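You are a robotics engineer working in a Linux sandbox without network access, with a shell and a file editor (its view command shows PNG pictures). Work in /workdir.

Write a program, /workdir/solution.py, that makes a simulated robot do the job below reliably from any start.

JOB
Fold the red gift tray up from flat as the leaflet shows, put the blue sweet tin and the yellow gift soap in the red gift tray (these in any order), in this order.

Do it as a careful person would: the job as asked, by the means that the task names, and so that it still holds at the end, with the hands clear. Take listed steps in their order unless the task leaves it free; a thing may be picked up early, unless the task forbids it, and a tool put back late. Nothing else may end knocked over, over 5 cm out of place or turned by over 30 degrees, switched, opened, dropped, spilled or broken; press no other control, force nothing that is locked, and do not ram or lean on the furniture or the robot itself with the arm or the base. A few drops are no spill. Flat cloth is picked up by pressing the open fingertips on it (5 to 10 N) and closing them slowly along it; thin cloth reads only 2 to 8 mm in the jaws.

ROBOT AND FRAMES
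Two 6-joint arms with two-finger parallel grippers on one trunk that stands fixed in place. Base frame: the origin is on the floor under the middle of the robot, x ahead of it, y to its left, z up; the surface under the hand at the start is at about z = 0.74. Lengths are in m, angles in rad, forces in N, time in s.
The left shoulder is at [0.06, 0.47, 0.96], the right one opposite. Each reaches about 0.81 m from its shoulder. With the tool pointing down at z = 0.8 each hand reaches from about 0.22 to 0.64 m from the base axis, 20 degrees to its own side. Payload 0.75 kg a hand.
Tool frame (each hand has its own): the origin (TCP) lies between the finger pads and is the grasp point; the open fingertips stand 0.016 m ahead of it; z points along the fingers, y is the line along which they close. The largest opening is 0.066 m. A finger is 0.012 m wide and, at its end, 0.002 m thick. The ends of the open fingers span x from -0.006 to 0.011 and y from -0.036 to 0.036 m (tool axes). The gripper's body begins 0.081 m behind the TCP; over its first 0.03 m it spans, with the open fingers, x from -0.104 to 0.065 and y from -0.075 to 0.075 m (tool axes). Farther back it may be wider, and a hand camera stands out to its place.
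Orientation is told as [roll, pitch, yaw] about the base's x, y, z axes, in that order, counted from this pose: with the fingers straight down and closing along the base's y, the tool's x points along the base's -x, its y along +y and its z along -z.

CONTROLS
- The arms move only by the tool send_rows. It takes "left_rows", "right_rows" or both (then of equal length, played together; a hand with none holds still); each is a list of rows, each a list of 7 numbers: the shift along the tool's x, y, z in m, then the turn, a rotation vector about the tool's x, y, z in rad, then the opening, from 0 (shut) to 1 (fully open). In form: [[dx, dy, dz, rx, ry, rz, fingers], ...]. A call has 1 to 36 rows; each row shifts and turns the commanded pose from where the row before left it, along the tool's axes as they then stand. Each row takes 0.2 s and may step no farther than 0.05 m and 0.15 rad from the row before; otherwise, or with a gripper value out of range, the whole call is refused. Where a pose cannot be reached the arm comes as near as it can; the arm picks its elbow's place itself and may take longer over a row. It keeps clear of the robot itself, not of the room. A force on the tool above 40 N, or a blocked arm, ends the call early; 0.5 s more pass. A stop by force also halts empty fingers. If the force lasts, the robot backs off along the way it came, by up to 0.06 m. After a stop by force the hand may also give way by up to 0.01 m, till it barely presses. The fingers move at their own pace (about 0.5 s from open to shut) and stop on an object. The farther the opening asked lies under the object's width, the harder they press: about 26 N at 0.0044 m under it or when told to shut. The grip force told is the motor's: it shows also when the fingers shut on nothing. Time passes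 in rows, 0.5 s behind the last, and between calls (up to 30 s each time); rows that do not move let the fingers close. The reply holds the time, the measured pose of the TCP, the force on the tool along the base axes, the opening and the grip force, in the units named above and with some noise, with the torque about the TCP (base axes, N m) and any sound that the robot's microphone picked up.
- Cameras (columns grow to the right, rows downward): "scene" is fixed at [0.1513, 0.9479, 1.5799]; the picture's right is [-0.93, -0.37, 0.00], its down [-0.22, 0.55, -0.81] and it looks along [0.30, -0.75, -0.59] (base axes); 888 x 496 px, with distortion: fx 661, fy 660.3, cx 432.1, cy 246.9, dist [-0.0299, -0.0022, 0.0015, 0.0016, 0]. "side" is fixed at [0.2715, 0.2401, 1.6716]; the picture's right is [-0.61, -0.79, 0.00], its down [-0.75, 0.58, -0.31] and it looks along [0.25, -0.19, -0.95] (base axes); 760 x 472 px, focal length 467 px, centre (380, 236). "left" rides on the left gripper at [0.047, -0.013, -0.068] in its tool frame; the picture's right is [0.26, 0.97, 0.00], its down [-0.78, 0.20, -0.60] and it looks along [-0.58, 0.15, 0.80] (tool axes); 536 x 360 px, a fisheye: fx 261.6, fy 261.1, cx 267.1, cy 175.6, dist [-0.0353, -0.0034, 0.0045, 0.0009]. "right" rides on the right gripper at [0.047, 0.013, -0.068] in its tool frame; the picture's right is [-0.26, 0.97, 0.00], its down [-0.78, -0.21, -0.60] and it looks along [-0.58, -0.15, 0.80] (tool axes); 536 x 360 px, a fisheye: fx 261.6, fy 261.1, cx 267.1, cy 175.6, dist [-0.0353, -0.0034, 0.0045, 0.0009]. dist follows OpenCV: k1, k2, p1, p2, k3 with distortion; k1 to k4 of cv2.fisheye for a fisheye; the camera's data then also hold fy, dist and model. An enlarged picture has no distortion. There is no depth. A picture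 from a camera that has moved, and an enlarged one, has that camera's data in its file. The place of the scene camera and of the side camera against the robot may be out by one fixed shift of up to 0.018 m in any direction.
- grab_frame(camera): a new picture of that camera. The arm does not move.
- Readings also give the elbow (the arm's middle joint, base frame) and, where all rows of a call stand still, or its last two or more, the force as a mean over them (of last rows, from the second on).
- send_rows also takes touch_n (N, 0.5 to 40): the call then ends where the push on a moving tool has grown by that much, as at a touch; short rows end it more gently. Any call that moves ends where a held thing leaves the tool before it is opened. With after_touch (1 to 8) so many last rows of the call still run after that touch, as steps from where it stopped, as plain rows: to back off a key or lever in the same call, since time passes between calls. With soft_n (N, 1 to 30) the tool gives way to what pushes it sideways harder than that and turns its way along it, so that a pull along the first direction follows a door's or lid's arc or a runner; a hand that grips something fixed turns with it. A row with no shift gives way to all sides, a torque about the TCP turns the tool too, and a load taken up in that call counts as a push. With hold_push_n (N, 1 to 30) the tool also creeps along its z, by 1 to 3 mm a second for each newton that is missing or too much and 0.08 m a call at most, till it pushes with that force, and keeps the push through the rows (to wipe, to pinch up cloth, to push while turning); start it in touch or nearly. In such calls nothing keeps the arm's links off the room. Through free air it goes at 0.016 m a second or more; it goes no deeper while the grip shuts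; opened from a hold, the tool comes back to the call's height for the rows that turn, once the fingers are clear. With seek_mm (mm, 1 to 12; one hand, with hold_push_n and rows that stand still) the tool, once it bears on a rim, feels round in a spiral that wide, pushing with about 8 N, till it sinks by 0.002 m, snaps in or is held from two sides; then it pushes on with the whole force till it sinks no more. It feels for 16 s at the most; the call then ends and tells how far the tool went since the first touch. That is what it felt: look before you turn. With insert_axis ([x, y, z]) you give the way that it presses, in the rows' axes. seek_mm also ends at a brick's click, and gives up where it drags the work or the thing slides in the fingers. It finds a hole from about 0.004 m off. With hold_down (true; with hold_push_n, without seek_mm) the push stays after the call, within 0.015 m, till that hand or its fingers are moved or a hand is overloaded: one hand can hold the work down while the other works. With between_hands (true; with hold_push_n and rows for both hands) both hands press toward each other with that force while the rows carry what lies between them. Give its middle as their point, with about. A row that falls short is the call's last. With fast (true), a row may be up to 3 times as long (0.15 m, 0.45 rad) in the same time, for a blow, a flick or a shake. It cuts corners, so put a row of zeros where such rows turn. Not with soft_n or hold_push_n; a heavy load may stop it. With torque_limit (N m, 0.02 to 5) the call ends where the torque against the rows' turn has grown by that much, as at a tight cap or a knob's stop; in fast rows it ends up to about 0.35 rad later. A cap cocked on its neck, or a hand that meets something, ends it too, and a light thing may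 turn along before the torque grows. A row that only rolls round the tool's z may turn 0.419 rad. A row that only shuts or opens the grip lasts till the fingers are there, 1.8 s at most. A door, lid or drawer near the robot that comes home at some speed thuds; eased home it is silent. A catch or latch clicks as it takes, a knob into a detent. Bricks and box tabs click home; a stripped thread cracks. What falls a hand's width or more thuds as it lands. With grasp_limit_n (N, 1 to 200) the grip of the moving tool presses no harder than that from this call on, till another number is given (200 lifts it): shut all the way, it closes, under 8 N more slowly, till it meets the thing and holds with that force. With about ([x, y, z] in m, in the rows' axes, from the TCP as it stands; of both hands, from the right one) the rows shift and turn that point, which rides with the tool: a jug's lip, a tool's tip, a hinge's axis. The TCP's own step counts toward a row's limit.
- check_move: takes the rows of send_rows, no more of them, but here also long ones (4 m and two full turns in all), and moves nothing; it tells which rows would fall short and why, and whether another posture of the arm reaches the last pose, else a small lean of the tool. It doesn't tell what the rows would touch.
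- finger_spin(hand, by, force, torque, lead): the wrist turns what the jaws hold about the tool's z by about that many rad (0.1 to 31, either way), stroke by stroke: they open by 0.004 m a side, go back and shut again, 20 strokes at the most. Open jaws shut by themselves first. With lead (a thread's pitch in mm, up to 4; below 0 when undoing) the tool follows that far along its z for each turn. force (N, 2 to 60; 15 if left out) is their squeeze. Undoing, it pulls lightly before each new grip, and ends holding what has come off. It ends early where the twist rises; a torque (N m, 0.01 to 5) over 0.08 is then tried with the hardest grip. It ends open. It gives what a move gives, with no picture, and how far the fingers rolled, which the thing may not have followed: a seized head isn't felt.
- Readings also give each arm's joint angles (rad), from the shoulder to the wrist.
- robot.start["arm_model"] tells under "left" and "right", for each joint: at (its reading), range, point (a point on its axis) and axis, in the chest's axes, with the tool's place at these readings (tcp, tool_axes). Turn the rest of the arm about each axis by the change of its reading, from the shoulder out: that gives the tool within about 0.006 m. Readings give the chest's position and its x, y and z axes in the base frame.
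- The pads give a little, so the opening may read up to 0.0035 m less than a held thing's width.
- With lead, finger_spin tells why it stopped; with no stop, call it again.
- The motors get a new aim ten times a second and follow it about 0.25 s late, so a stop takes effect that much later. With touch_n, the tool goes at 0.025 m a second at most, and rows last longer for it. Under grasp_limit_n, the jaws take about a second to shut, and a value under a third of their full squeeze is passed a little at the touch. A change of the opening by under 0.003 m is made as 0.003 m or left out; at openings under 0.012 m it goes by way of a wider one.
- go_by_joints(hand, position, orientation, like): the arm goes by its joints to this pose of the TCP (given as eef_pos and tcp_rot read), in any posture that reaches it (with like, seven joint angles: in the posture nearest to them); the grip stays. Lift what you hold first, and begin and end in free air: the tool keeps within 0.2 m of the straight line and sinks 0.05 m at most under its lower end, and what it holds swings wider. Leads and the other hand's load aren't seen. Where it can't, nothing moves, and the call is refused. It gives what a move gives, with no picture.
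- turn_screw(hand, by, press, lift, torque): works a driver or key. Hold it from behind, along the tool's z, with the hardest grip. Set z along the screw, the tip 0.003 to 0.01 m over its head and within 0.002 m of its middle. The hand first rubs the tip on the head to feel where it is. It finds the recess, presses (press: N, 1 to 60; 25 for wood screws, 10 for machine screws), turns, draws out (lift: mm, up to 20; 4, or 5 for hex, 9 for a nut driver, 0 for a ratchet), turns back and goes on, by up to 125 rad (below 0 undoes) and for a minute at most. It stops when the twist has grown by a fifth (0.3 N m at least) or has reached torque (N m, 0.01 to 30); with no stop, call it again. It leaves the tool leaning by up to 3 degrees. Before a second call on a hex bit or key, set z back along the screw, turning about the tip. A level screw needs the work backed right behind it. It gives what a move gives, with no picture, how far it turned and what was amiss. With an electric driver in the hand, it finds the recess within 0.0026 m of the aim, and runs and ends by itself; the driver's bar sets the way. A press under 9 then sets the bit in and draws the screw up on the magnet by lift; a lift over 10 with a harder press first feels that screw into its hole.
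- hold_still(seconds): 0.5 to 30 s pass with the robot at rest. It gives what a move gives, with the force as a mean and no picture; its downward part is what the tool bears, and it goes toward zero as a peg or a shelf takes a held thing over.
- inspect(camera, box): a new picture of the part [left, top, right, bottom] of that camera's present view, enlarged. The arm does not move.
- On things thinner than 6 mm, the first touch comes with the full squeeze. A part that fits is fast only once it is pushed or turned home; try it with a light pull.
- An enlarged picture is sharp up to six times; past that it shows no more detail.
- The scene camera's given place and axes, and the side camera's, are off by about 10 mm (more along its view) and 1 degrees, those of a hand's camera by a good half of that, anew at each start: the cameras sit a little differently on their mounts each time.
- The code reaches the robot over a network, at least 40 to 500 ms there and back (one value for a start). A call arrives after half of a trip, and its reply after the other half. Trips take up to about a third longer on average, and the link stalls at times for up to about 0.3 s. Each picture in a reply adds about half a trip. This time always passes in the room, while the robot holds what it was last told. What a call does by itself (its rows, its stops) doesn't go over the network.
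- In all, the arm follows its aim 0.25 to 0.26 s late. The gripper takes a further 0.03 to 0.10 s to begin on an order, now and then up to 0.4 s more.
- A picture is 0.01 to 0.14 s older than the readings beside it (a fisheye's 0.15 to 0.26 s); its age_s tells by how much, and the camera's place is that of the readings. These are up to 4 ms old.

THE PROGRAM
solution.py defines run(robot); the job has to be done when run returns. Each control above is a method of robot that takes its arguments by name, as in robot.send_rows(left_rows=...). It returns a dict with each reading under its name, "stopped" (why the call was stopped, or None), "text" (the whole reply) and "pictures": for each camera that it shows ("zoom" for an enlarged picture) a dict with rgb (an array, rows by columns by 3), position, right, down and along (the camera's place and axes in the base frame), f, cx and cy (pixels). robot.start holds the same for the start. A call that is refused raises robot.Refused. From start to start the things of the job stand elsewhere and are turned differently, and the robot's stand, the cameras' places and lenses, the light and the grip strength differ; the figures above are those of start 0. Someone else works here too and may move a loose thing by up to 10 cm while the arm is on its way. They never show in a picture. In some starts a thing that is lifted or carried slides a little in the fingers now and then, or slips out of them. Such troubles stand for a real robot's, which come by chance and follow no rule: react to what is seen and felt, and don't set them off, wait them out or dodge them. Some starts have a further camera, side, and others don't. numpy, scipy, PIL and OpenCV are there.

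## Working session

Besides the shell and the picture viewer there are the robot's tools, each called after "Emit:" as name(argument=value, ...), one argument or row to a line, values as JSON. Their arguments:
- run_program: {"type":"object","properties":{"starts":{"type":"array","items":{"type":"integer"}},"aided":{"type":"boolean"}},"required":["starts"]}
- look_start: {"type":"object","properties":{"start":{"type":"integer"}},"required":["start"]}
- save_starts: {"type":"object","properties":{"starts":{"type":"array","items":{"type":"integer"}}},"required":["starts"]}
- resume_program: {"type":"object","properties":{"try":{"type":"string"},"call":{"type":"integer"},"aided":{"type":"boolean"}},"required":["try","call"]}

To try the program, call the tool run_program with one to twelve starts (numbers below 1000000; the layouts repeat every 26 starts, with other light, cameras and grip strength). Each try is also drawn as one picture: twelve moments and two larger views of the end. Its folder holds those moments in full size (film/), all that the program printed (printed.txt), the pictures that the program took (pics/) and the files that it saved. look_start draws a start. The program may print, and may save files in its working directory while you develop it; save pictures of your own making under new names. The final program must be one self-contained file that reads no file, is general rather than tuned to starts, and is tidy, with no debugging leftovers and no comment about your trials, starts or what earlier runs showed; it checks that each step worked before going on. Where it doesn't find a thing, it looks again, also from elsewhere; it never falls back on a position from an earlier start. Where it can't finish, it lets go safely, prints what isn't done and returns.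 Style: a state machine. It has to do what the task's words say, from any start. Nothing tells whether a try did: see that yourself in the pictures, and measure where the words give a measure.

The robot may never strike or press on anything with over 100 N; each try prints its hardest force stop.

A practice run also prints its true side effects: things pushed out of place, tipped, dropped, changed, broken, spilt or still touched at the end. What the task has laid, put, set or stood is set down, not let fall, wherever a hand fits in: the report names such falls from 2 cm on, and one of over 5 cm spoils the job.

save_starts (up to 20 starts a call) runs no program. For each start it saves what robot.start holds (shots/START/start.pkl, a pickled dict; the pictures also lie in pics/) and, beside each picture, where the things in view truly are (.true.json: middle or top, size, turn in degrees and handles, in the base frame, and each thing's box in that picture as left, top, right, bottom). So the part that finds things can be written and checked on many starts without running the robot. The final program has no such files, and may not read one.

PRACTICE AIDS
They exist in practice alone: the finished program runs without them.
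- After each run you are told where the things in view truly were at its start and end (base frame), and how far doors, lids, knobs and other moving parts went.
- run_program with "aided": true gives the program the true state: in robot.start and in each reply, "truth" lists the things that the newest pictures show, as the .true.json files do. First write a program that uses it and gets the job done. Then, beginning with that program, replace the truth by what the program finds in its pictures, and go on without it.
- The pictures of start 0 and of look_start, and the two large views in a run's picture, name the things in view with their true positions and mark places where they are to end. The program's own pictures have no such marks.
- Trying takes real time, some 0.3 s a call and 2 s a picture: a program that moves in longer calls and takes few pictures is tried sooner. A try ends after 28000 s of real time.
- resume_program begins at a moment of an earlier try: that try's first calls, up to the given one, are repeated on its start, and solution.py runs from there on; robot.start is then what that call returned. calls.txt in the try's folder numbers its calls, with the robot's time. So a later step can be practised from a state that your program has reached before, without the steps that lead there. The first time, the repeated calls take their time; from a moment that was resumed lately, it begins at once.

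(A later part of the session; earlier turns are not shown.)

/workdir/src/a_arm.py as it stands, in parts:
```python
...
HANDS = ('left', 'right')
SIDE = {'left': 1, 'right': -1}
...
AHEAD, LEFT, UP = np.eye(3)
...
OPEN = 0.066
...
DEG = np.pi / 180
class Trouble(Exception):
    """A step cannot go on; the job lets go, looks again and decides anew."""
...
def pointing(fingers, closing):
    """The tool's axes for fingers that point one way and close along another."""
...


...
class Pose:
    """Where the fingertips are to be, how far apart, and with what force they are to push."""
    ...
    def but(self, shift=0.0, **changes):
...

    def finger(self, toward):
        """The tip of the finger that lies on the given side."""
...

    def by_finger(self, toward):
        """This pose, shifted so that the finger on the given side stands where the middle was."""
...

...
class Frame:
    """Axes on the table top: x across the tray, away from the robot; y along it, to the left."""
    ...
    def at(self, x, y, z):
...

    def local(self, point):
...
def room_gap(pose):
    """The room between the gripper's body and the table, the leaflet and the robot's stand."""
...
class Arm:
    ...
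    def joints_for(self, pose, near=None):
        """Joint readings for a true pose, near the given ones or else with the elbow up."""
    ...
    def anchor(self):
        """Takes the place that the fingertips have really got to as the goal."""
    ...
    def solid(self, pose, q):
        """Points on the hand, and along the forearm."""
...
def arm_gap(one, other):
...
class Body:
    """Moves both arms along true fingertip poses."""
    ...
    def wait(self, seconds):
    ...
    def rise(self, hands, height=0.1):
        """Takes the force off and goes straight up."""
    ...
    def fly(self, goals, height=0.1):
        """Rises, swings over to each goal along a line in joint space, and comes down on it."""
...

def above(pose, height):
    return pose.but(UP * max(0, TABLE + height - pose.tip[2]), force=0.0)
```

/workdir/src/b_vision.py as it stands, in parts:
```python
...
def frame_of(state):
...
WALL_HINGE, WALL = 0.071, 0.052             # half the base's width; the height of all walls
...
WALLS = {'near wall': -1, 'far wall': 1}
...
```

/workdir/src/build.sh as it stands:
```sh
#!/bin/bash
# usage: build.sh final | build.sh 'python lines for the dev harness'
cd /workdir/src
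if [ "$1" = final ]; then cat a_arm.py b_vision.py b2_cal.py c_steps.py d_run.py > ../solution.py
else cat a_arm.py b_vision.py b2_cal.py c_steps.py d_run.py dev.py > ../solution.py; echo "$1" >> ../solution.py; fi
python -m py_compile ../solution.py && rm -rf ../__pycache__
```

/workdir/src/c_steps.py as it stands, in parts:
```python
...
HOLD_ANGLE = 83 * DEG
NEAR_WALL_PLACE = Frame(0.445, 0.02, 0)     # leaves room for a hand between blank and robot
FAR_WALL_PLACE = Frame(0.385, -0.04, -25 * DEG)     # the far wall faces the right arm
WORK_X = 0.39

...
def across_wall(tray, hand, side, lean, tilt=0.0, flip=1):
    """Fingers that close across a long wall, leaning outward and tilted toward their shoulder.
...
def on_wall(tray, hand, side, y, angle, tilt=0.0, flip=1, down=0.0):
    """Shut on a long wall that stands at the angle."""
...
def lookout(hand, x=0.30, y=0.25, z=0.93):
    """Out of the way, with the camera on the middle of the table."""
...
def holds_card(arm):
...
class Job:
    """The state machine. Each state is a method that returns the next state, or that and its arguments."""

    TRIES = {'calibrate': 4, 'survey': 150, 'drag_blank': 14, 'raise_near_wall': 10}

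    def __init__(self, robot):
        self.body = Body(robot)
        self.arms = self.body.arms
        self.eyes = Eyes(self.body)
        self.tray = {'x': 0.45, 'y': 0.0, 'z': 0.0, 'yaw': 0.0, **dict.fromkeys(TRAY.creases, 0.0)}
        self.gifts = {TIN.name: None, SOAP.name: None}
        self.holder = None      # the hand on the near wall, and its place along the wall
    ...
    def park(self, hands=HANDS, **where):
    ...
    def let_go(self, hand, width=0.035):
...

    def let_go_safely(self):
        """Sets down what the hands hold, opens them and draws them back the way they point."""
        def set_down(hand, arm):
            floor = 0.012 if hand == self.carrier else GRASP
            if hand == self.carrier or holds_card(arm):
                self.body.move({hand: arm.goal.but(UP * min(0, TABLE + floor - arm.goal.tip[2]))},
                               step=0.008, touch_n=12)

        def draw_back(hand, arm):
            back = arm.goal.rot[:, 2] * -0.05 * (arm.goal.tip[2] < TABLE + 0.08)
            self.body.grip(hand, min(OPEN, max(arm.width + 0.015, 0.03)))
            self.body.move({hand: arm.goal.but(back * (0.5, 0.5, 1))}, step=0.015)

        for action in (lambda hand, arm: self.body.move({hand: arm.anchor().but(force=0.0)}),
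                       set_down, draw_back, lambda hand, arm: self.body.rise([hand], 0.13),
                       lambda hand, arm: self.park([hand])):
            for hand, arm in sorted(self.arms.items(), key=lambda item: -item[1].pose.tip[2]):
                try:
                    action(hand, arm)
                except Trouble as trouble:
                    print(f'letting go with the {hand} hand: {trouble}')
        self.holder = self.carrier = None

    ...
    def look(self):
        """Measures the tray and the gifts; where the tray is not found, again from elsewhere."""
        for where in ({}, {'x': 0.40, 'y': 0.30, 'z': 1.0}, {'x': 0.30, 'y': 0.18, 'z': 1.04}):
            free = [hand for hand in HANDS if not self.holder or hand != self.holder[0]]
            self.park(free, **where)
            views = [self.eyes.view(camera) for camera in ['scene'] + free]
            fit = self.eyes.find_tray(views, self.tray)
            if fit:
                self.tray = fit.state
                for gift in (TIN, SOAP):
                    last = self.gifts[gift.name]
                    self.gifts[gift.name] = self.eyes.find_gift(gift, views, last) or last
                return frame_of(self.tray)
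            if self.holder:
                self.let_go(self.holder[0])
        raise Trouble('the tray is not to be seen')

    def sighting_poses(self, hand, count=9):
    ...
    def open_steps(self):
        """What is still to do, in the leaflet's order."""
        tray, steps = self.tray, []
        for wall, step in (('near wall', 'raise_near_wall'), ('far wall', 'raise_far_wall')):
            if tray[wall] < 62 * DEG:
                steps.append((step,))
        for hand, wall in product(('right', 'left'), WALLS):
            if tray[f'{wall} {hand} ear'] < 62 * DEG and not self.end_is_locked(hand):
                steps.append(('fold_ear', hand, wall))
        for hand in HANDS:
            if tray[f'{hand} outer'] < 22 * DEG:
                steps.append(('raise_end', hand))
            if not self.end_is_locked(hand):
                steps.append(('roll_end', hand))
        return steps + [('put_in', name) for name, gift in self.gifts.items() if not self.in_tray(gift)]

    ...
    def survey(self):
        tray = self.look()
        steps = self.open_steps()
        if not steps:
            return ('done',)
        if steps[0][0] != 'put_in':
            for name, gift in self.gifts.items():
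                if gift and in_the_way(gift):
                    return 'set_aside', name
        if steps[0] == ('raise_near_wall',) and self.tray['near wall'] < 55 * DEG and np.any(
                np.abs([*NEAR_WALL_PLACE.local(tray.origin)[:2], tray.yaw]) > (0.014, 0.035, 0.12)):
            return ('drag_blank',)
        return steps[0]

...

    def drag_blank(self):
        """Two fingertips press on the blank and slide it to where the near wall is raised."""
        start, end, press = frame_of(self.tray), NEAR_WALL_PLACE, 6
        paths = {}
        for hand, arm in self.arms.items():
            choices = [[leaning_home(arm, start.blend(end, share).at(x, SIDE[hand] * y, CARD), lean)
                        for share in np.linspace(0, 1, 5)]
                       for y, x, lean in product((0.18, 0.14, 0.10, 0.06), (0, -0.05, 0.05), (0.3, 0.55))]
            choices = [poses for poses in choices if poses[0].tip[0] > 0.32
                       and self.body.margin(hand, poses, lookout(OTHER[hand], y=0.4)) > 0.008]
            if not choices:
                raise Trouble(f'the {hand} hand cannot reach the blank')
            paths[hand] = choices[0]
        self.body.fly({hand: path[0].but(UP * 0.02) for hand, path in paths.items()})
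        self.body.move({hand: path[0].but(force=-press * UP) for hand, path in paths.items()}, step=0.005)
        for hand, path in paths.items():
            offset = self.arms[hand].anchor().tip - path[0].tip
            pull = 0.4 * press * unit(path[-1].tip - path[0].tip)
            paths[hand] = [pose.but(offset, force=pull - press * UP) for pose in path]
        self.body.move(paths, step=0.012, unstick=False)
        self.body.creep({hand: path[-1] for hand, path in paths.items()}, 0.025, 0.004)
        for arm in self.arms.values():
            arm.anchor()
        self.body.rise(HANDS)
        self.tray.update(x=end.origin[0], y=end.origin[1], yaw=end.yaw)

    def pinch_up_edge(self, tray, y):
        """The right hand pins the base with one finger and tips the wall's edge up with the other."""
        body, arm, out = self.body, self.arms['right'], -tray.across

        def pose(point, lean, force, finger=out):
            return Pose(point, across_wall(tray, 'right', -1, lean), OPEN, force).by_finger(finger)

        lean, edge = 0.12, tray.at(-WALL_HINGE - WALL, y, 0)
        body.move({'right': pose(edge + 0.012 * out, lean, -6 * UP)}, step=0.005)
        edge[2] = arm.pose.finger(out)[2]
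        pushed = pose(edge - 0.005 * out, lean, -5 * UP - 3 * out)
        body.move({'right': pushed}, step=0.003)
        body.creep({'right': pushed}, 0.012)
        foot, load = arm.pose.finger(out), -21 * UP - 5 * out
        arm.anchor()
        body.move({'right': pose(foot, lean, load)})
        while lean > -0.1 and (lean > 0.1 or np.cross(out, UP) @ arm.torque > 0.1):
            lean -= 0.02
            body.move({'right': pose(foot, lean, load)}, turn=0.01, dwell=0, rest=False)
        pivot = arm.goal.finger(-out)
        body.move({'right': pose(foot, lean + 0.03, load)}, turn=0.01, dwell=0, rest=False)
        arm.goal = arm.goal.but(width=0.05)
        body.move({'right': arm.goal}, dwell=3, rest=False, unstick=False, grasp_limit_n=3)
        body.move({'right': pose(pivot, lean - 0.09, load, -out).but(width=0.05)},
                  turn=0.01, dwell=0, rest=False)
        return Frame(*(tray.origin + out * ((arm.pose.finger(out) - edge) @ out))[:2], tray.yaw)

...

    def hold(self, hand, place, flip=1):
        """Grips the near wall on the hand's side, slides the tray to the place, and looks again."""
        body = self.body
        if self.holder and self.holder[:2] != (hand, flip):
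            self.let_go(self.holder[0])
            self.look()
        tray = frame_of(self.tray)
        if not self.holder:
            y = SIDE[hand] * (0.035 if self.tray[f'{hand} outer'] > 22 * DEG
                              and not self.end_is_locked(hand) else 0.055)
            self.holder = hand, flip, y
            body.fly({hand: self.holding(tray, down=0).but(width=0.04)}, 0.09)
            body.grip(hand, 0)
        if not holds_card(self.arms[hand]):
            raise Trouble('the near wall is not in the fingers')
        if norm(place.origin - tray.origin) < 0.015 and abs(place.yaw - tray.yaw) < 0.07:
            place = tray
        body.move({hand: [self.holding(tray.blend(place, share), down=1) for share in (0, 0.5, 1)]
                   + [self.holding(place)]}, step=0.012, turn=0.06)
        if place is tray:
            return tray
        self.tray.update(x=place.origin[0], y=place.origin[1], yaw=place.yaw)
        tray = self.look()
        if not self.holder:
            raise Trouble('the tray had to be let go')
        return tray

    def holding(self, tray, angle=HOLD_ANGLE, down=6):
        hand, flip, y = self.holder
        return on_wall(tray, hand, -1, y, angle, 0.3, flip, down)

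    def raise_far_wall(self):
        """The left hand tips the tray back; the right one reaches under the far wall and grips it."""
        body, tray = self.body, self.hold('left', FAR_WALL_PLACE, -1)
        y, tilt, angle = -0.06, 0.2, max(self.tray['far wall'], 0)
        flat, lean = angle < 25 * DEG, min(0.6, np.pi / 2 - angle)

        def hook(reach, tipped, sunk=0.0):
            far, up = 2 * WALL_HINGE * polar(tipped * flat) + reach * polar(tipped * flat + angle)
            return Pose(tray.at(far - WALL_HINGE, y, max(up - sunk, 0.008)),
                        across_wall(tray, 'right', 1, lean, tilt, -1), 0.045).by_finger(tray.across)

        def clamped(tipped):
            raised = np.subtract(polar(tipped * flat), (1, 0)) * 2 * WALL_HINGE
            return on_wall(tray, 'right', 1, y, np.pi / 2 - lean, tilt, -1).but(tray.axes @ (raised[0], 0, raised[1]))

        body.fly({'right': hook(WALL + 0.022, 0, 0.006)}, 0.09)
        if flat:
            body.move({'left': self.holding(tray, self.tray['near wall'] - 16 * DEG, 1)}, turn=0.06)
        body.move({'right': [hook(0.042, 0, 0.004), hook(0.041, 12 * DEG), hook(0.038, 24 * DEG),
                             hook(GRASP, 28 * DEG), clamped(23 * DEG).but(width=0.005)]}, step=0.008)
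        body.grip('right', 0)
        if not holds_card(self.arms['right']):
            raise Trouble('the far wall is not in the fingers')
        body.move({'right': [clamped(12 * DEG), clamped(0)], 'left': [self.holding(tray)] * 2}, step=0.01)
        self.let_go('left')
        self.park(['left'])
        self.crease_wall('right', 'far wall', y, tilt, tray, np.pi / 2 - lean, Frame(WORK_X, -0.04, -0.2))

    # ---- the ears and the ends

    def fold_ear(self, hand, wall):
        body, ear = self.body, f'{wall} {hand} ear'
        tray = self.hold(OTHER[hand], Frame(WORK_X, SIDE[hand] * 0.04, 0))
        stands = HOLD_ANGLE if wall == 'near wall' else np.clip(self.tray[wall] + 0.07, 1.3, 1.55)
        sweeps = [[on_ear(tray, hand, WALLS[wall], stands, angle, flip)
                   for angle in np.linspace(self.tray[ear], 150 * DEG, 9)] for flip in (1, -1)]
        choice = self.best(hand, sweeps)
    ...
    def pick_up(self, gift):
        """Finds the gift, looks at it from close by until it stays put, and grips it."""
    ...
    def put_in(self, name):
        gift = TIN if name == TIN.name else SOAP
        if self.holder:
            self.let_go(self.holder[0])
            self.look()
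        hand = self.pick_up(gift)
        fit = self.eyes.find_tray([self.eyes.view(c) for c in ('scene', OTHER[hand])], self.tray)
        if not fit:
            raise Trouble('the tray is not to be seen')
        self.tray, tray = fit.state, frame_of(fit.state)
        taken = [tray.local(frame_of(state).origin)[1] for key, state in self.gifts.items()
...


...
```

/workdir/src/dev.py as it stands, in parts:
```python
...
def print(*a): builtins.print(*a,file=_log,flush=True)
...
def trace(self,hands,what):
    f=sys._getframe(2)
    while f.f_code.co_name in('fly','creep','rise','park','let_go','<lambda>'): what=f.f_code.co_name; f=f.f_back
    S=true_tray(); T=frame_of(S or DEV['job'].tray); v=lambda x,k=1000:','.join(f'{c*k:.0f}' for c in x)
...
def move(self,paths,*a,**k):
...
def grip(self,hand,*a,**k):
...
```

View /workdir/pics/a.png

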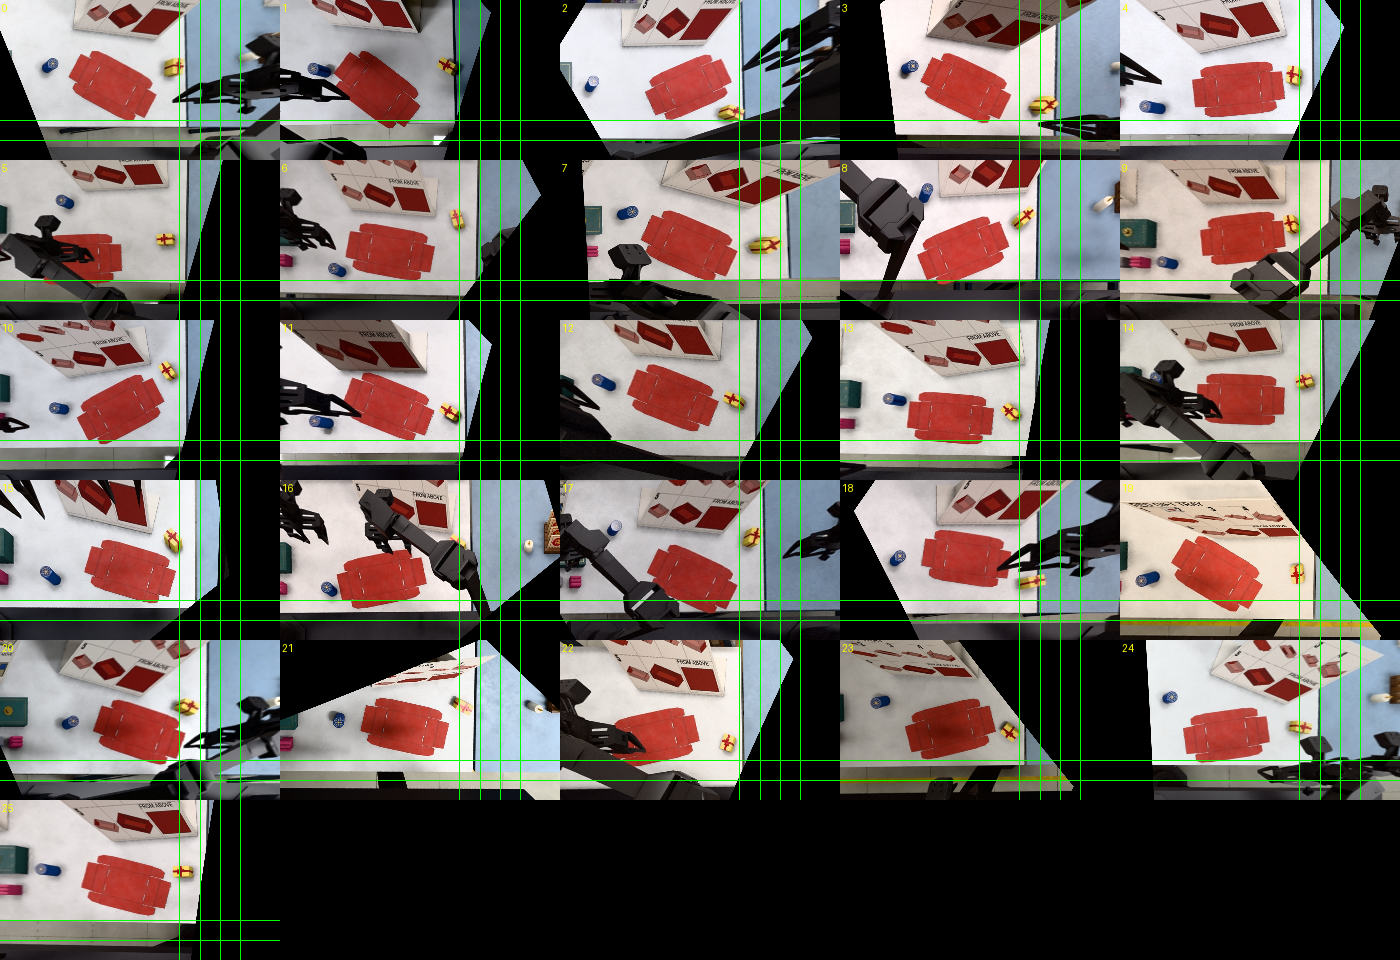

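```bash
cd /workdir; cat dev/wall.py | cut -c1-220; python - <<'E'
import pickle,glob
for s in (0,1,5,8):
    f=sorted(glob.glob(f'runs/053_start{s}/look*.pkl'))
    for k in (f[0],f[-1]):
        d=pickle.load(open(k,'rb'))
        print(s,[(x['centre'],x.get('tilt')) for x in d[4] if 'soap' in x['name'] and 'goal' not in x['name']])
E
```

```text
def tool(T,h,s,lean,side=0,flip=1):
    """fingers closing across a long wall; lean>0: body outward; side: body toward own shoulder"""
    R=frame(T.D(-SIDE[h]*np.sin(side),0,-np.cos(side)),T.v*SIDE[h]*flip)
    return rv(np.cross(UP,s*T.v)*lean)@R
def finger(b,h,d):
    y=b.meas(h)[1][:,1]; return b.tip(h)+y*np.sign(y@d)*b.last[h+'_gripper_width']/2
def FG(X,R,d,w=OPEN,F=(0,0,0)): return Goal(X,R,w,F,np.sign(R[:,1]@d))
def relay(b,s,A,B,Fd=22,G=3):
    T=Tray(b); o=s*T.v; key='N' if s<0 else 'F'; ax=np.cross(o,UP)
    R=lambda h,a,side=0:tool(T,h,s,a,side,-1)
    E={h:T.P(SIDE[h]*0.08,s*0.123,0) for h in HANDS}; L=[]
    def show(t): L.append(f"{t}:{ang(b)[key]:.1f}/s{(T.c-Tray(b).c)@o*1000:.0f}"+''.join('[w%.0f q%.1f %.0f,%.1f]'%(b.last[h+'_gripper_width']*1000,ax@b.last[h+'_torque'],s*Tray(b).inv(finger(b,h,o))[1]*1000-123,(finger(
    def flush(): print(f'[{b.n}]',' '.join(L)); L.clear()
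    fly(b,{h:FG(E[h]+o*0.01+UP*0.02,R(h,0.14),o) for h in HANDS},0.08,grasp_limit_n=200)
    b.mv({h:FG(E[h]+o*0.01,R(h,0.14),o,F=-UP*8) for h in HANDS},step=0.005)
    for h in HANDS: b.dz[h]+=finger(b,h,o)[2]-TZ; b.anchor(h)
    b.mv({h:FG(E[h]-o*0.002,R(h,0.14),o,F=-UP*6-o*3) for h in HANDS},step=0.003); show('slid')
    X={h:finger(b,h,o)*[1,1,0]+UP*TZ for h in HANDS}; F=-UP*Fd-o*5
    b.anchor(A); b.anchor(B)
    b.mv({h:FG(X[h],R(h,0.14),o,F=F) for h in HANDS}); a={h:0.14 for h in HANDS}; todo=list(HANDS)
    while todo:
        for h in todo: a[h]-=0.02
        b.mv({h:FG(X[h],R(h,a[h]),o,F=F) for h in todo},turn=0.01,hold=0,rest=0)
        todo=[h for h in todo if ax@b.last[h+'_torque']>0.1 and a[h]>-0.15]
    show(f'a{a[A]:.2f},{a[B]:.2f}')
    Xi={h:b.goal[h].X-R(h,a[h])[:,1]*np.sign(R(h,a[h])[:,1]@o)*OPEN/2 for h in HANDS}
    sweep=lambda h,x,w:b.mv({h:FG(Xi[h],R(h,x),-o,F=F).but(w=w)},turn=0.01,hold=0,rest=0)
    def shut(h,w,G): b.goal[h]=b.goal[h].but(w=w); b.mv({h:b.goal[h].but()},hold=3,rest=0,fric=0,grasp_limit_n=G)
    b.mv({A:FG(X[A],R(A,a[A]+0.03),o,F=F)},turn=0.01,hold=0,rest=0)
    shut(A,0.05,G); show('shut')
    sweep(A,a[A]-0.04,0.05); show('up'); sweep(A,a[A]-0.08,0.05); show('up')
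    shut(B,0.04,4); show('B'); shut(A,OPEN,G); show('open'); flush()
    for x in (0.1,0.2,0.35,0.5):
        sweep(B,a[B]-x,0.04); show(f'{x}')
        if ang(b)[key]<2 and REAL: break
    flush()
    return ang(b)[key]>20 or not REAL
def grip(b,h,w,G):
    b.goal[h]=b.goal[h].but(w=w); b.call('send_rows',**{h+'_rows':[[0,0,0,0,0,0,w/OPEN]]},grasp_limit_n=G); b.keep()

d=np.radians
def wallG(T,h,s,u,th,r,w,F=0,flip=1):
    o=s*T.v; return Goal(T.P(u,s*0.071,0.001)+r*(o*np.cos(th)+UP*np.sin(th)),tool(T,h,s,np.pi/2-th,0,flip),w,-UP*F)
def TT(x,y,a=0): return Tray(c=[x,y],u=[-np.sin(a),np.cos(a),0])
def takeover(b,A,B,u=0.0,r=0.026,top=128):
    s=-1; T=Tray(b); g=b.anchor(A); G=lambda th,r,w,F=0,T=T:wallG(T,A,s,u,d(th),r,w,F)
    b.mv({A:[g.but(F=(0,0,0)),g.but(UP*0.07+T.u*0.02,F=(0,0,0)),g.but(UP*0.08+T.u*0.08,F=(0,0,0))]}); fly(b,{A:G(45,0.08,0.03)},0.08); b.mv({A:G(45,r,0.03)},step=0.012,grasp_limit_n=200)
    grip(b,A,0,200); grip(b,B,OPEN,200); st(b,'clamp')
    g=b.anchor(B,w=OPEN); b.mv({B:[g.but(F=(0,0,0)),g.but(UP*0.06-T.u*0.02,F=(0,0,0))]}); park(b,B)
    T2=TT(0.39,0.05)
    b.mv({A:[G(th,r,0,4) for th in (45,60,75,90)]+[G(90,r,0,2,T2)]})
    b.mv({A:[G(th,r,0,5,T2) for th in np.linspace(90,top,4)]}); st(b,'over',A); b.wait(15)
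    b.mv({A:[G(th,r,0,2,T2) for th in np.linspace(top,80,4)]})
def turn(b,A,u=0.0,r=0.026):
    G=lambda th,T,z,F=0:wallG(T,A,-1,u,d(th),r,0,F).but(UP*z)
    g=b.goal[A]
    b.mv({A:[g.but(UP*0.08,F=(0,0,0))]+[G(88,TT(0.38,0.13,a),0.17) for a in np.linspace(0,np.pi,7)]+[G(88,TT(0.40,0.09,np.pi),0.06),G(90,TT(0.40,0.09,np.pi),0.0,3)]},turn=0.14); st(b,'down',A)
    grip(b,A,0.05,200); b.anchor(A); rise(b,[A]); st(b,'turned',[])
0 [([0.567, -0.242, 0.756], 0)]
0 [([0.519, -0.332, 0.756], 0)]
1 [([0.546, -0.254, 0.756], 0)]
1 [([0.517, -0.332, 0.756], 0)]
5 [([0.488, -0.236, 0.756], 0)]
5 [([0.51, -0.332, 0.756], 0)]
8 [([0.561, -0.246, 0.756], 0)]
8 [([0.504, -0.344, 0.756], 0)]
```

```bash
cd /workdir/src; cat k1.py | cut -c1-200; cat > k3.py <<'E'
import pickle,itertools
for f in ('a_arm','b_vision','b2_cal','c_steps'): exec(open(f'/workdir/src/{f}.py').read())
class R: start=pickle.load(open('/workdir/shots/0/start.pkl','rb')); Refused=Exception
b=Body(R)
print(b.arms['left'].limits.round(2))
def info(P):
    S={};q6={}
    for h,p in P.items():
        a=b.arms[h]; q=a.joints_for(p)
        if q is None: return 'X'+h[0]
        S[h]=a.solid(p,q); q6[h]=q
    return f"g{arm_gap(S['left'],S['right'])*1000:.0f} r{min(room_gap(p) for p in P.values())*1000:.0f} e{min(q[2] for q in q6.values()):.1f} q{q6['left'][5]:.1f},{q6['right'][5]:.1f}"
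for wall,c,sw,cl in (('far wall',0.385,0.9,70),('near wall',0.43,0.65,55)):
  side=WALLS[wall]; tray=Frame(c,0,0); out=side*tray.across
  for fl,fr,t,y in itertools.product((1,-1),(1,),(0,0.12),(0.08,0.088)):
    def pin(h,lean,f): return Pose(tray.at(side*(WALL_HINGE-0.014),SIDE[h]*y,0.0016),across_wall(tray,h,side,lean,t,f),OPEN).by_finger(-out)
    L=lambda a:on_wall(tray,'left',side,y,a*DEG,t,fl)
    print(wall,fl,fr,t,y,'|',' | '.join(info(P) for P in ({'left':pin('left',0.1,fl),'right':pin('right',0.1,fr)},{'left':pin('left',-0.1,fl),'right':pin('right',-0.25,fr)},{'left':pin('left',-0.1,fl),'right':pin('right',-sw,fr)},{'left':L(cl),'right':pin('right',-sw,fr)},{'left':on_wall(Frame(0.39,0,0),'left',side,y,128*DEG,t,fl),'right':lookout('right')})))
E
python k3.py
```

```text
import pickle,builtins
exec(''.join(open(f).read() for f in('a_arm.py','b_vision.py','b2_cal.py','c_steps.py')))
np.set_printoptions(precision=2,suppress=True,linewidth=200)
class R: start=pickle.load(open('/workdir/shots/0/start.pkl','rb'))
B=Body(R); A=B.arms
def fl(p,f): return p.but(rot=p.rot@np.diag([f,f,1.]))
def gap(pl,pr):
    ql,qr=A['left'].joints_for(pl),A['right'].joints_for(pr)
    if ql is None or qr is None: return np.nan
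    return arm_gap(A['left'].solid(pl,ql),A['right'].solid(pr,qr))*1000
if __name__=='__main__':
  T=NEAR_WALL_PLACE; out=-T.across
  for f in (1,-1):
    print('left flip',f,[A['left'].joints_for(fl(on_wall(t,'left',-1,0.045,a*DEG),f)) for t,a in((T,45),(T,90),(Frame(.39,.03,0),128))])
    print('right flip',f,[A['right'].joints_for(fl(Pose(T.at(-0.123,-0.045,0),across_wall(T,'right',-1,l),OPEN).by_finger(out),f)) for l in(0.12,-0.1)])
  for fL in (1,-1):
   for fR in (1,-1):
    for yl,yr in ((0.045,-0.045),(0.06,-0.06),(0.075,-0.075),(0.08,-0.05)):
      pr=[fl(Pose(T.at(-0.123,yr,0),across_wall(T,'right',-1,l),OPEN).by_finger(out),fR) for l in(0.12,-0.1)]
      pl=[fl(Pose(T.at(-0.131,yl,0.015),across_wall(T,'left',-1,np.pi/4),0.026).by_finger(out),fL),fl(on_wall(T,'left',-1,yl,45*DEG),fL)]
      print(fL,fR,yl,yr,np.array([gap(a,b) for a in pl for b in pr]).round())
[[-3.05 -1.82  0.03 -3.05 -1.83 -3.05]
 [ 3.05  1.22  3.11  3.05  2.2   3.05]]
far wall 1 1 0 0.08 | g35 r71 e0.7 q2.3,2.3 | g35 r76 e1.0 q2.4,2.5 | Xr | Xl | Xl
far wall 1 1 0 0.088 | g51 r71 e0.8 q2.3,2.3 | g51 r76 e1.1 q2.4,2.5 | Xr | Xl | Xl
far wall 1 1 0.12 0.08 | g54 r74 e0.9 q2.2,2.2 | g54 r73 e1.2 q2.3,2.4 | Xr | Xr | Xl
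far wall 1 1 0.12 0.088 | g70 r74 e1.0 q2.2,2.2 | g70 r73 e1.2 q2.3,2.4 | Xr | Xr | Xl
far wall -1 1 0 0.08 | g2 r71 e0.7 q-0.9,2.3 | g1 r76 e1.0 q-0.8,2.5 | Xr | Xl | g195 r44 e1.6 q0.2,-0.6
far wall -1 1 0 0.088 | g7 r71 e0.8 q-0.9,2.3 | g7 r76 e1.1 q-0.8,2.5 | Xr | Xl | g202 r44 e1.6 q0.2,-0.6
far wall -1 1 0.12 0.08 | g17 r63 e0.9 q-0.9,2.2 | g16 r70 e1.2 q-0.8,2.4 | Xr | Xl | g219 r42 e1.7 q0.3,-0.6
far wall -1 1 0.12 0.088 | g33 r63 e0.9 q-0.9,2.2 | g32 r70 e1.2 q-0.9,2.4 | Xr | Xr | g226 r42 e1.7 q0.3,-0.6
near wall 1 1 0 0.08 | g35 r71 e1.6 q2.6,2.6 | g35 r76 e1.3 q2.4,2.3 | g35 r46 e0.9 q2.4,2.3 | Xl | g236 r44 e1.0 q2.2,-0.6
near wall 1 1 0 0.088 | g51 r71 e1.6 q2.6,2.6 | g51 r76 e1.4 q2.4,2.3 | g51 r46 e0.9 q2.4,2.2 | Xl | g242 r44 e1.0 q2.2,-0.6
near wall 1 1 0.12 0.08 | g54 r74 e1.7 q2.5,2.5 | g54 r73 e1.4 q2.3,2.2 | g56 r43 e1.0 q2.3,2.2 | Xl | g258 r42 e1.1 q2.2,-0.6
near wall 1 1 0.12 0.088 | g70 r74 e1.7 q2.5,2.5 | g70 r73 e1.5 q2.3,2.2 | g71 r43 e1.1 q2.3,2.2 | Xl | g264 r42 e1.1 q2.2,-0.6
near wall -1 1 0 0.08 | g2 r71 e1.6 q-0.5,2.6 | g1 r76 e1.3 q-0.7,2.3 | g2 r46 e0.9 q-0.7,2.3 | g39 r29 e0.9 q0.4,2.3 | g231 r44 e0.9 q-0.9,-0.6
near wall -1 1 0 0.088 | g7 r71 e1.6 q-0.5,2.6 | g7 r76 e1.4 q-0.7,2.3 | g7 r46 e0.9 q-0.7,2.2 | g52 r29 e0.9 q0.4,2.2 | g238 r44 e1.0 q-0.9,-0.6
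near wall -1 1 0.12 0.08 | g17 r63 e1.7 q-0.6,2.5 | g16 r70 e1.4 q-0.8,2.2 | g15 r43 e1.0 q-0.8,2.2 | g62 r27 e1.0 q0.5,2.2 | g253 r42 e1.1 q-0.9,-0.6
near wall -1 1 0.12 0.088 | g33 r63 e1.7 q-0.6,2.5 | g32 r70 e1.5 q-0.8,2.2 | g30 r43 e1.1 q-0.8,2.2 | g76 r27 e1.1 q0.5,2.2 | g260 r42 e1.1 q-1.0,-0.6
```

```bash
cd /workdir/src; python - <<'E'
s=open('k3.py').read()
s=s.replace("(('far wall',0.385,0.9,70),('near wall',0.43,0.65,55))","(('far wall',0.385,0.9,70),('far wall',0.365,0.9,70),('far wall',0.365,0.8,62),('near wall',0.43,0.65,55),('near wall',0.415,0.75,62))").replace("(1,-1),(1,),(0,0.12),(0.08,0.088)","(-1,),(-1,),(0.25,0.32),(0.082,)").replace("print(wall,fl","print(wall,c,sw,fl")
exec(s)
E
```

```text
[[-3.05 -1.82  0.03 -3.05 -1.83 -3.05]
 [ 3.05  1.22  3.11  3.05  2.2   3.05]]
far wall 0.385 0.9 -1 -1 0.25 0.082 | g8 r53 e1.1 q-1.0,-1.0 | g8 r59 e1.3 q-1.0,-0.9 | g52 r19 e1.3 q-1.0,1.0 | g90 r19 e0.7 q-1.0,1.0 | g248 r39 e1.8 q0.6,-0.6
far wall 0.385 0.9 -1 -1 0.32 0.082 | g25 r48 e1.1 q-1.1,-1.1 | g26 r53 e1.3 q-1.1,-1.0 | g61 r17 e1.3 q-1.1,1.2 | g196 r17 e0.8 q-1.0,1.2 | g263 r36 e1.8 q0.8,-0.6
far wall 0.365 0.9 -1 -1 0.25 0.082 | g8 r53 e1.2 q-1.0,-1.0 | g8 r59 e1.4 q-1.0,-0.8 | g52 r19 e1.4 q-1.0,1.1 | g90 r19 e0.9 q-1.0,1.1 | g248 r39 e1.8 q0.6,-0.6
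far wall 0.365 0.9 -1 -1 0.32 0.082 | g25 r48 e1.2 q-1.1,-1.1 | g26 r53 e1.4 q-1.1,-1.0 | g61 r17 e1.4 q-1.1,1.3 | g196 r17 e1.0 q-1.1,1.3 | g263 r36 e1.8 q0.8,-0.6
far wall 0.365 0.8 -1 -1 0.25 0.082 | g8 r53 e1.2 q-1.0,-1.0 | g8 r59 e1.4 q-1.0,-0.8 | g40 r28 e1.4 q-1.0,0.9 | g92 r28 e0.6 q-1.0,0.9 | g248 r39 e1.8 q0.6,-0.6
far wall 0.365 0.8 -1 -1 0.32 0.082 | g25 r48 e1.2 q-1.1,-1.1 | g26 r53 e1.4 q-1.1,-1.0 | g50 r25 e1.4 q-1.1,1.1 | g199 r25 e0.8 q-1.0,1.1 | g263 r36 e1.8 q0.8,-0.6
near wall 0.43 0.65 -1 -1 0.25 0.082 | g8 r53 e1.8 q-0.8,-0.8 | g8 r59 e1.5 q-1.0,-1.0 | g21 r40 e1.2 q-1.0,-1.0 | g91 r28 e1.2 q0.8,-1.0 | g279 r39 e1.2 q-1.0,-0.6
near wall 0.43 0.65 -1 -1 0.32 0.082 | g25 r48 e1.8 q-1.0,-1.0 | g26 r53 e1.6 q-1.1,-1.1 | g35 r38 e1.2 q-1.1,-1.1 | g198 r27 e1.2 q1.0,-1.1 | g292 r36 e1.3 q-1.1,-0.6
near wall 0.415 0.75 -1 -1 0.25 0.082 | g8 r53 e1.8 q-0.8,-0.8 | g8 r59 e1.6 q-1.0,-1.0 | g33 r32 e1.2 q-1.0,-1.0 | g90 r30 e1.2 q0.4,-1.0 | g279 r39 e1.2 q-1.0,-0.6
near wall 0.415 0.75 -1 -1 0.32 0.082 | g25 r48 e1.9 q-0.9,-0.9 | g26 r53 e1.7 q-1.1,-1.1 | g44 r30 e1.2 q-1.1,-1.1 | g195 r30 e1.2 q0.6,-1.1 | g292 r36 e1.3 q-1.1,-0.6
```

```bash
cd /workdir/src; cat > k4.py <<'E'
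exec(open('k3.py').read().split('for wall,c')[0])
np.set_printoptions(precision=2,suppress=True)
for t in (0.15,0.3):
  print('tilt',t)
  a=b.arms['left']; q=None
  for ang in (90,80,70,62,55):
    q=a.joints_for(on_wall(Frame(0.43,0,0),'left',-1,0.082,ang*DEG,t,-1),q); print(' near clamp',ang,q)
  a=b.arms['right']; q=None; tray=Frame(0.38,0,0)
  for l in (0,0.3,0.5,0.7,0.85):
    q=a.joints_for(Pose(tray.at(WALL_HINGE-0.014,-0.082,0.0016),across_wall(tray,'right',1,-l,t,-1),OPEN).by_finger(-tray.across),q); print(' far sweep',l,q)
E
python k4.py
```

```text
[[-3.05 -1.82  0.03 -3.05 -1.83 -3.05]
 [ 3.05  1.22  3.11  3.05  2.2   3.05]]
tilt 0.15
 near clamp 90 [ 0.88  0.65  1.58  0.13  0.81 -0.78]
 near clamp 80 [ 0.95  0.59  1.71 -0.09  0.62 -0.57]
 near clamp 70 [ 1.03  0.56  1.81 -0.46  0.5  -0.19]
 near clamp 62 [ 1.09  0.56  1.88 -0.86  0.47  0.21]
 near clamp 55 [ 1.15  0.58  1.92 -1.18  0.51  0.56]
 far sweep 0 [ 0.72  0.93  1.1   0.13  1.01 -0.92]
 far sweep 0.3 [ 0.8   0.78  1.41 -0.18  0.64 -0.66]
 far sweep 0.5 [ 0.87  0.73  1.56 -0.62  0.48 -0.24]
 far sweep 0.7 [ 0.94  0.72  1.68 -1.24  0.47  0.38]
 far sweep 0.85 [ 0.98  0.73  1.74 -1.6   0.57  0.75]
tilt 0.3
 near clamp 90 [ 0.83  0.6   1.7   0.34  0.65 -0.99]
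 near clamp 80 [ 0.9   0.55  1.82  0.13  0.43 -0.8 ]
 near clamp 70 [ 0.98  0.52  1.92 -0.41  0.27 -0.27]
 near clamp 62 [ 1.04  0.53  1.99 -1.16  0.26  0.48]
 near clamp 55 [ 1.1   0.55  2.04 -1.62  0.36  0.95]
 far sweep 0 [ 0.67  0.88  1.24  0.31  0.85 -1.08]
 far sweep 0.3 [ 0.75  0.74  1.52  0.05  0.46 -0.9 ]
 far sweep 0.5 [ 0.82  0.69  1.67 -0.56  0.25 -0.33]
 far sweep 0.7 [ 0.88  0.68  1.78 -1.66  0.29  0.76]
 far sweep 0.85 [ 0.93  0.7   1.84 -2.03  0.46  1.11]
```

```bash
cd /workdir/src; cp c_steps.py /workdir/dev/c_steps_v1.py; python - <<'E'
s=open('c_steps.py').read()
def sub(a,b):
    global s
    assert s.count(a)==1,(a,s.count(a)); s=s.replace(a,b)
def between(a,b,new):
    global s
    i=s.index(a); j=s.index(b,i); s=s[:i]+new+s[j:]
between("NEAR_WALL_PLACE = Frame","WORK_X =",'''WALL_TILT = 0.28                            # keeps two hands on one wall clear of each other
WALL_PLACE = {'far wall': Frame(0.375, 0, 0), 'near wall': Frame(0.425, 0, 0)}
WALL_HANDOVER = {'far wall': 68 * DEG, 'near wall': 58 * DEG}       # as low as the hand can lean
''')
sub("TRIES = {'calibrate': 4, 'survey': 150, 'drag_blank': 14, 'raise_near_wall': 10}","TRIES = {'calibrate': 4, 'survey': 150, 'drag_blank': 14, 'raise_wall': 10}")
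sub('''        for wall, step in (('near wall', 'raise_near_wall'), ('far wall', 'raise_far_wall')):
            if tray[wall] < 62 * DEG:
                steps.append((step,))
''','''        for wall in WALL_PLACE:
            if tray[wall] < 62 * DEG:
                steps.append(('raise_wall', wall))
''')
between("        if steps[0] == ('raise_near_wall',)","        return steps[0]",'''        if steps[0][0] == 'raise_wall':
            place = WALL_PLACE[steps[0][1]]
            if np.any(np.abs([*place.local(tray.origin)[:2], tray.yaw]) > (0.014, 0.03, 0.1)):
                return 'drag_blank', steps[0][1]
''')
sub('''    def drag_blank(self):
        """Two fingertips press on the blank and slide it to where the near wall is raised."""
        start, end, press = frame_of(self.tray), NEAR_WALL_PLACE, 6
''','''    def drag_blank(self, wall):
        """Two fingertips press on the blank and slide it to where both hands reach the wall."""
        self.free_hands()
        start, end, press = frame_of(self.tray), WALL_PLACE[wall], 12
''')
between("    def pinch_up_edge","    def hold(self",'''    def raise_wall(self, wall):
        """Tips a long wall up, grips it by its faces and holds it well past upright."""
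        self.free_hands()
        body, tray, side = self.body, frame_of(self.tray), WALLS[wall]

        def clamp(tray, angle, down=4):
            return on_wall(tray, 'left', side, 0.07, angle, WALL_TILT, -1, down)

        angle = max(self.tray[wall], WALL_HANDOVER[wall])
        if self.tray[wall] < 45 * DEG:
            tray = self.pinch_up(wall, tray)
            body.move({'left': clamp(tray, angle, 0).but(width=0.045)}, step=0.008, turn=0.07)
        else:
            body.fly({'left': clamp(tray, angle, 0).but(width=0.05)}, 0.09)
        body.grip('left', 0)
        self.arms['right'].anchor()
        self.let_go('right', OPEN)
        if not holds_card(self.arms['left']):
            raise Trouble('the wall is not in the fingers')
        self.park(['right'])
        place = WALL_PLACE['near wall'] if wall == 'far wall' else Frame(WORK_X, 0, 0)
        body.move({'left': [clamp(tray, a) for a in np.linspace(angle, np.pi / 2, 3)]
                   + [clamp(place, np.pi / 2, 2)]
                   + [clamp(place, a * DEG) for a in (102, 115, 128)]}, turn=0.07)
        body.wait(14)
        body.move({'left': [clamp(place, a * DEG, 2) for a in (114, 100, 86)]}, turn=0.07)
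        self.let_go('left')
        self.tray.update({'x': place.origin[0], 'y': 0.0, 'yaw': 0.0, wall: 76 * DEG})

    def pinch_up(self, wall, tray):
        """Each hand pins the base with one finger and pinches the wall's edge with the other.

        The flat edge gives too little hold for more than a few degrees, so the left hand only
        lifts it into the right one's pinch, which then sweeps it up. Returns the tray's place.
        """
        body, arms, angle = self.body, self.arms, max(self.tray[wall], 0)
        side, out = WALLS[wall], WALLS[wall] * tray.across
        load = -21 * UP - 5 * out

        def pose(hand, point, lean, force=0.0, finger=out):
            rot = across_wall(tray, hand, side, lean, WALL_TILT, -1)
            return Pose(point, rot, OPEN, force).by_finger(finger)

        def sweep(hand, pivot, leans, width, **options):
            body.move({hand: [pose(hand, pivot, lean, load, -out).but(width=width) for lean in leans]},
                      rest=False, **options)

        leans = dict.fromkeys(HANDS, 0.12)
        edges = {hand: tray.at(side * (WALL_HINGE + WALL * np.cos(angle)), SIDE[hand] * 0.086, 0.002)
                 for hand in HANDS}
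        outside = {hand: pose(hand, edges[hand] + 0.009 * out, leans[hand]) for hand in HANDS}
        body.fly({hand: outside[hand].but(UP * 0.02) for hand in HANDS}, 0.08)
        body.move({hand: outside[hand].but(force=-7 * UP) for hand in HANDS}, step=0.005)
        for hand in HANDS:
            edges[hand][2] = arms[hand].pose.finger(out)[2]
        body.shove({hand: pose(hand, edges[hand] - 0.003 * out, leans[hand], -6 * UP - 2 * out)
                    for hand in HANDS}, -out)
        feet = {hand: arms[hand].anchor().finger(out) for hand in HANDS}
        body.move({hand: pose(hand, feet[hand], leans[hand], load) for hand in HANDS})
        tilted = list(HANDS)
        while tilted:
            leans.update({hand: leans[hand] - 0.02 for hand in tilted})
            body.move({hand: pose(hand, feet[hand], leans[hand], load) for hand in tilted},
                      turn=0.01, dwell=0, rest=False)
            tilted = [hand for hand in tilted
                      if leans[hand] > -0.1 and np.cross(out, UP) @ arms[hand].torque > 0.1]
        pivots = {hand: arms[hand].goal.finger(-out) for hand in HANDS}
        if angle < 9 * DEG:
            body.move({'left': pose('left', feet['left'], leans['left'] + 0.03, load)},
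                      turn=0.01, dwell=0, rest=False)
            body.grip('left', 0.052, 3)
            sweep('left', pivots['left'], leans['left'] + np.array([0.01, -0.03]), 0.052, turn=0.004, dwell=0)
            sweep('left', pivots['left'], [leans['left'] - 0.09], 0.052, turn=0.008, dwell=0)
        body.grip('right', 0.052, 4)
        body.wait(0.5)
        body.grip('left', OPEN)
        turn = 0.74 * max(0, WALL_HANDOVER[wall] - 0.05 - angle)
        sweep('right', pivots['right'], leans['right'] - np.linspace(0, turn, 9), 0.052, turn=0.025)
        if arms['right'].width < 0.053 and angle < 20 * DEG:
            raise Trouble("the wall's edge slipped from the fingers")
        body.move({'left': arms['left'].anchor().but(UP * 0.012, force=0.0)}, dwell=0, rest=False)
        pushed = (feet['left'] - edges['left']) @ out
        return Frame(*(tray.origin + pushed * out)[:2], tray.yaw)

''')
between("    def raise_far_wall","    # ---- the ears","")
sub('''    def let_go_safely(self):''','''    def free_hands(self):
        if self.holder:
            self.let_go(self.holder[0])
            self.look()

    def let_go_safely(self):''')
sub('''        if self.holder:
            self.let_go(self.holder[0])
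            self.look()
        hand = self.pick_up(gift)''','''        hand = self.pick_up(gift)''')
sub('''        if self.holder:
            self.let_go(self.holder[0])
            self.park()
        for hand, x in''','''        self.free_hands()
        for hand, x in''')
sub('''    def hold(self, hand, place, flip=1):''','''    def hold(self, hand, place):''')
sub('''        if self.holder and self.holder[:2] != (hand, flip):
            self.let_go(self.holder[0])
            self.look()
''','''        if self.holder and self.holder[0] != hand:
            self.free_hands()
''')
sub("self.holder = hand, flip, y","self.holder = hand, y")
sub('''        hand, flip, y = self.holder
        return on_wall(tray, hand, -1, y, angle, 0.3, flip, down)''','''        hand, y = self.holder
        return on_wall(tray, hand, -1, y, angle, 0.3, 1, down)''')
sub('''set_down, draw_back, lambda hand, arm: self.body.rise([hand], 0.13),
''','''set_down, draw_back, lambda hand, arm: self.body.rise([hand], 0.09),
                       lambda hand, arm: self.body.move({hand: upright(above(arm.goal, 0.13))}),
''')
open('c_steps.py','w').write(s)
s=open('a_arm.py').read()
sub('''

def above(pose, height):''','''
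    def shove(self, goals, way):
        """Slides the hands along the way until each has got to its goal; none is drawn back."""
        pushes = goals
        for _ in range(6):
            if pushes:
                self.move(pushes, step=0.003, dwell=3, rest=False)
            pushes = {hand: self.arms[hand].goal.but(0.002 * way) for hand, goal in goals.items()
                      if (goal.tip - self.arms[hand].pose.tip) @ way > 0.001}


def upright(pose):
    return pose.but(rot=pointing(-UP, pose.rot[:, 1]))


def above(pose, height):''')
open('a_arm.py','w').write(s)
s=open('dev.py').read()
sub("'let_go','<lambda>')","'let_go','<lambda>','shove','sweep')")
open('dev.py','w').write(s)
E
grep -n "def grip" -A5 a_arm.py; ./build.sh "STOP=lambda j:DEV['t']>700 or j.state[0]=='fold_ear' or j.tries[j.state]>3 and j.state[0]!='survey'"; timeout 550 python mock.py 0 2>&1 | tail -5; grep -v '^  \.' /tmp/mock/log.txt | cut -c1-150 | head -30; grep GAP /tmp/mock/log.txt | head -3
```

```text
361:    def grip(self, hand, width, limit=200):
362-        arm = self.arms[hand]
363-        arm.goal = arm.goal.but(width=width)
364-        self.play({hand: [(*arm.command, width)]}, {'grasp_limit_n': limit})
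365-        return arm.width
366-
[0 0s] STATE calibrate
CAL 20 misfit 0.35 l [-0.  0.  0. -0. -0. -0.] [-0. -0.  0. -0. -0. -0.] r [-0.  0.  0. -0.  0. -0.] [ 0.  0.  0. -0. -0. -0.]
[48 91s] SEEN (483,43,-28)  g620 1.00  TRUE 
[48 91s] STATE set_aside yellow gift soap
   gift yellow 0.566 -0.242 err False
   gift yellow 0.567 -0.242 err False
[66 114s] SEEN (483,43,-28)  g620 1.00  TRUE 
[66 114s] STATE drag_blank far wall
[75 136s] SEEN (483,43,-28)  g619 1.00  TRUE 
[75 136s] STATE drag_blank far wall
[84 158s] SEEN (483,43,-28)  g619 1.00  TRUE 
[84 158s] STATE drag_blank far wall
[93 180s] SEEN (483,43,-28)  g618 1.00  TRUE 
[93 180s] STATE drag_blank far wall
stopped
[93 180s] END 
```

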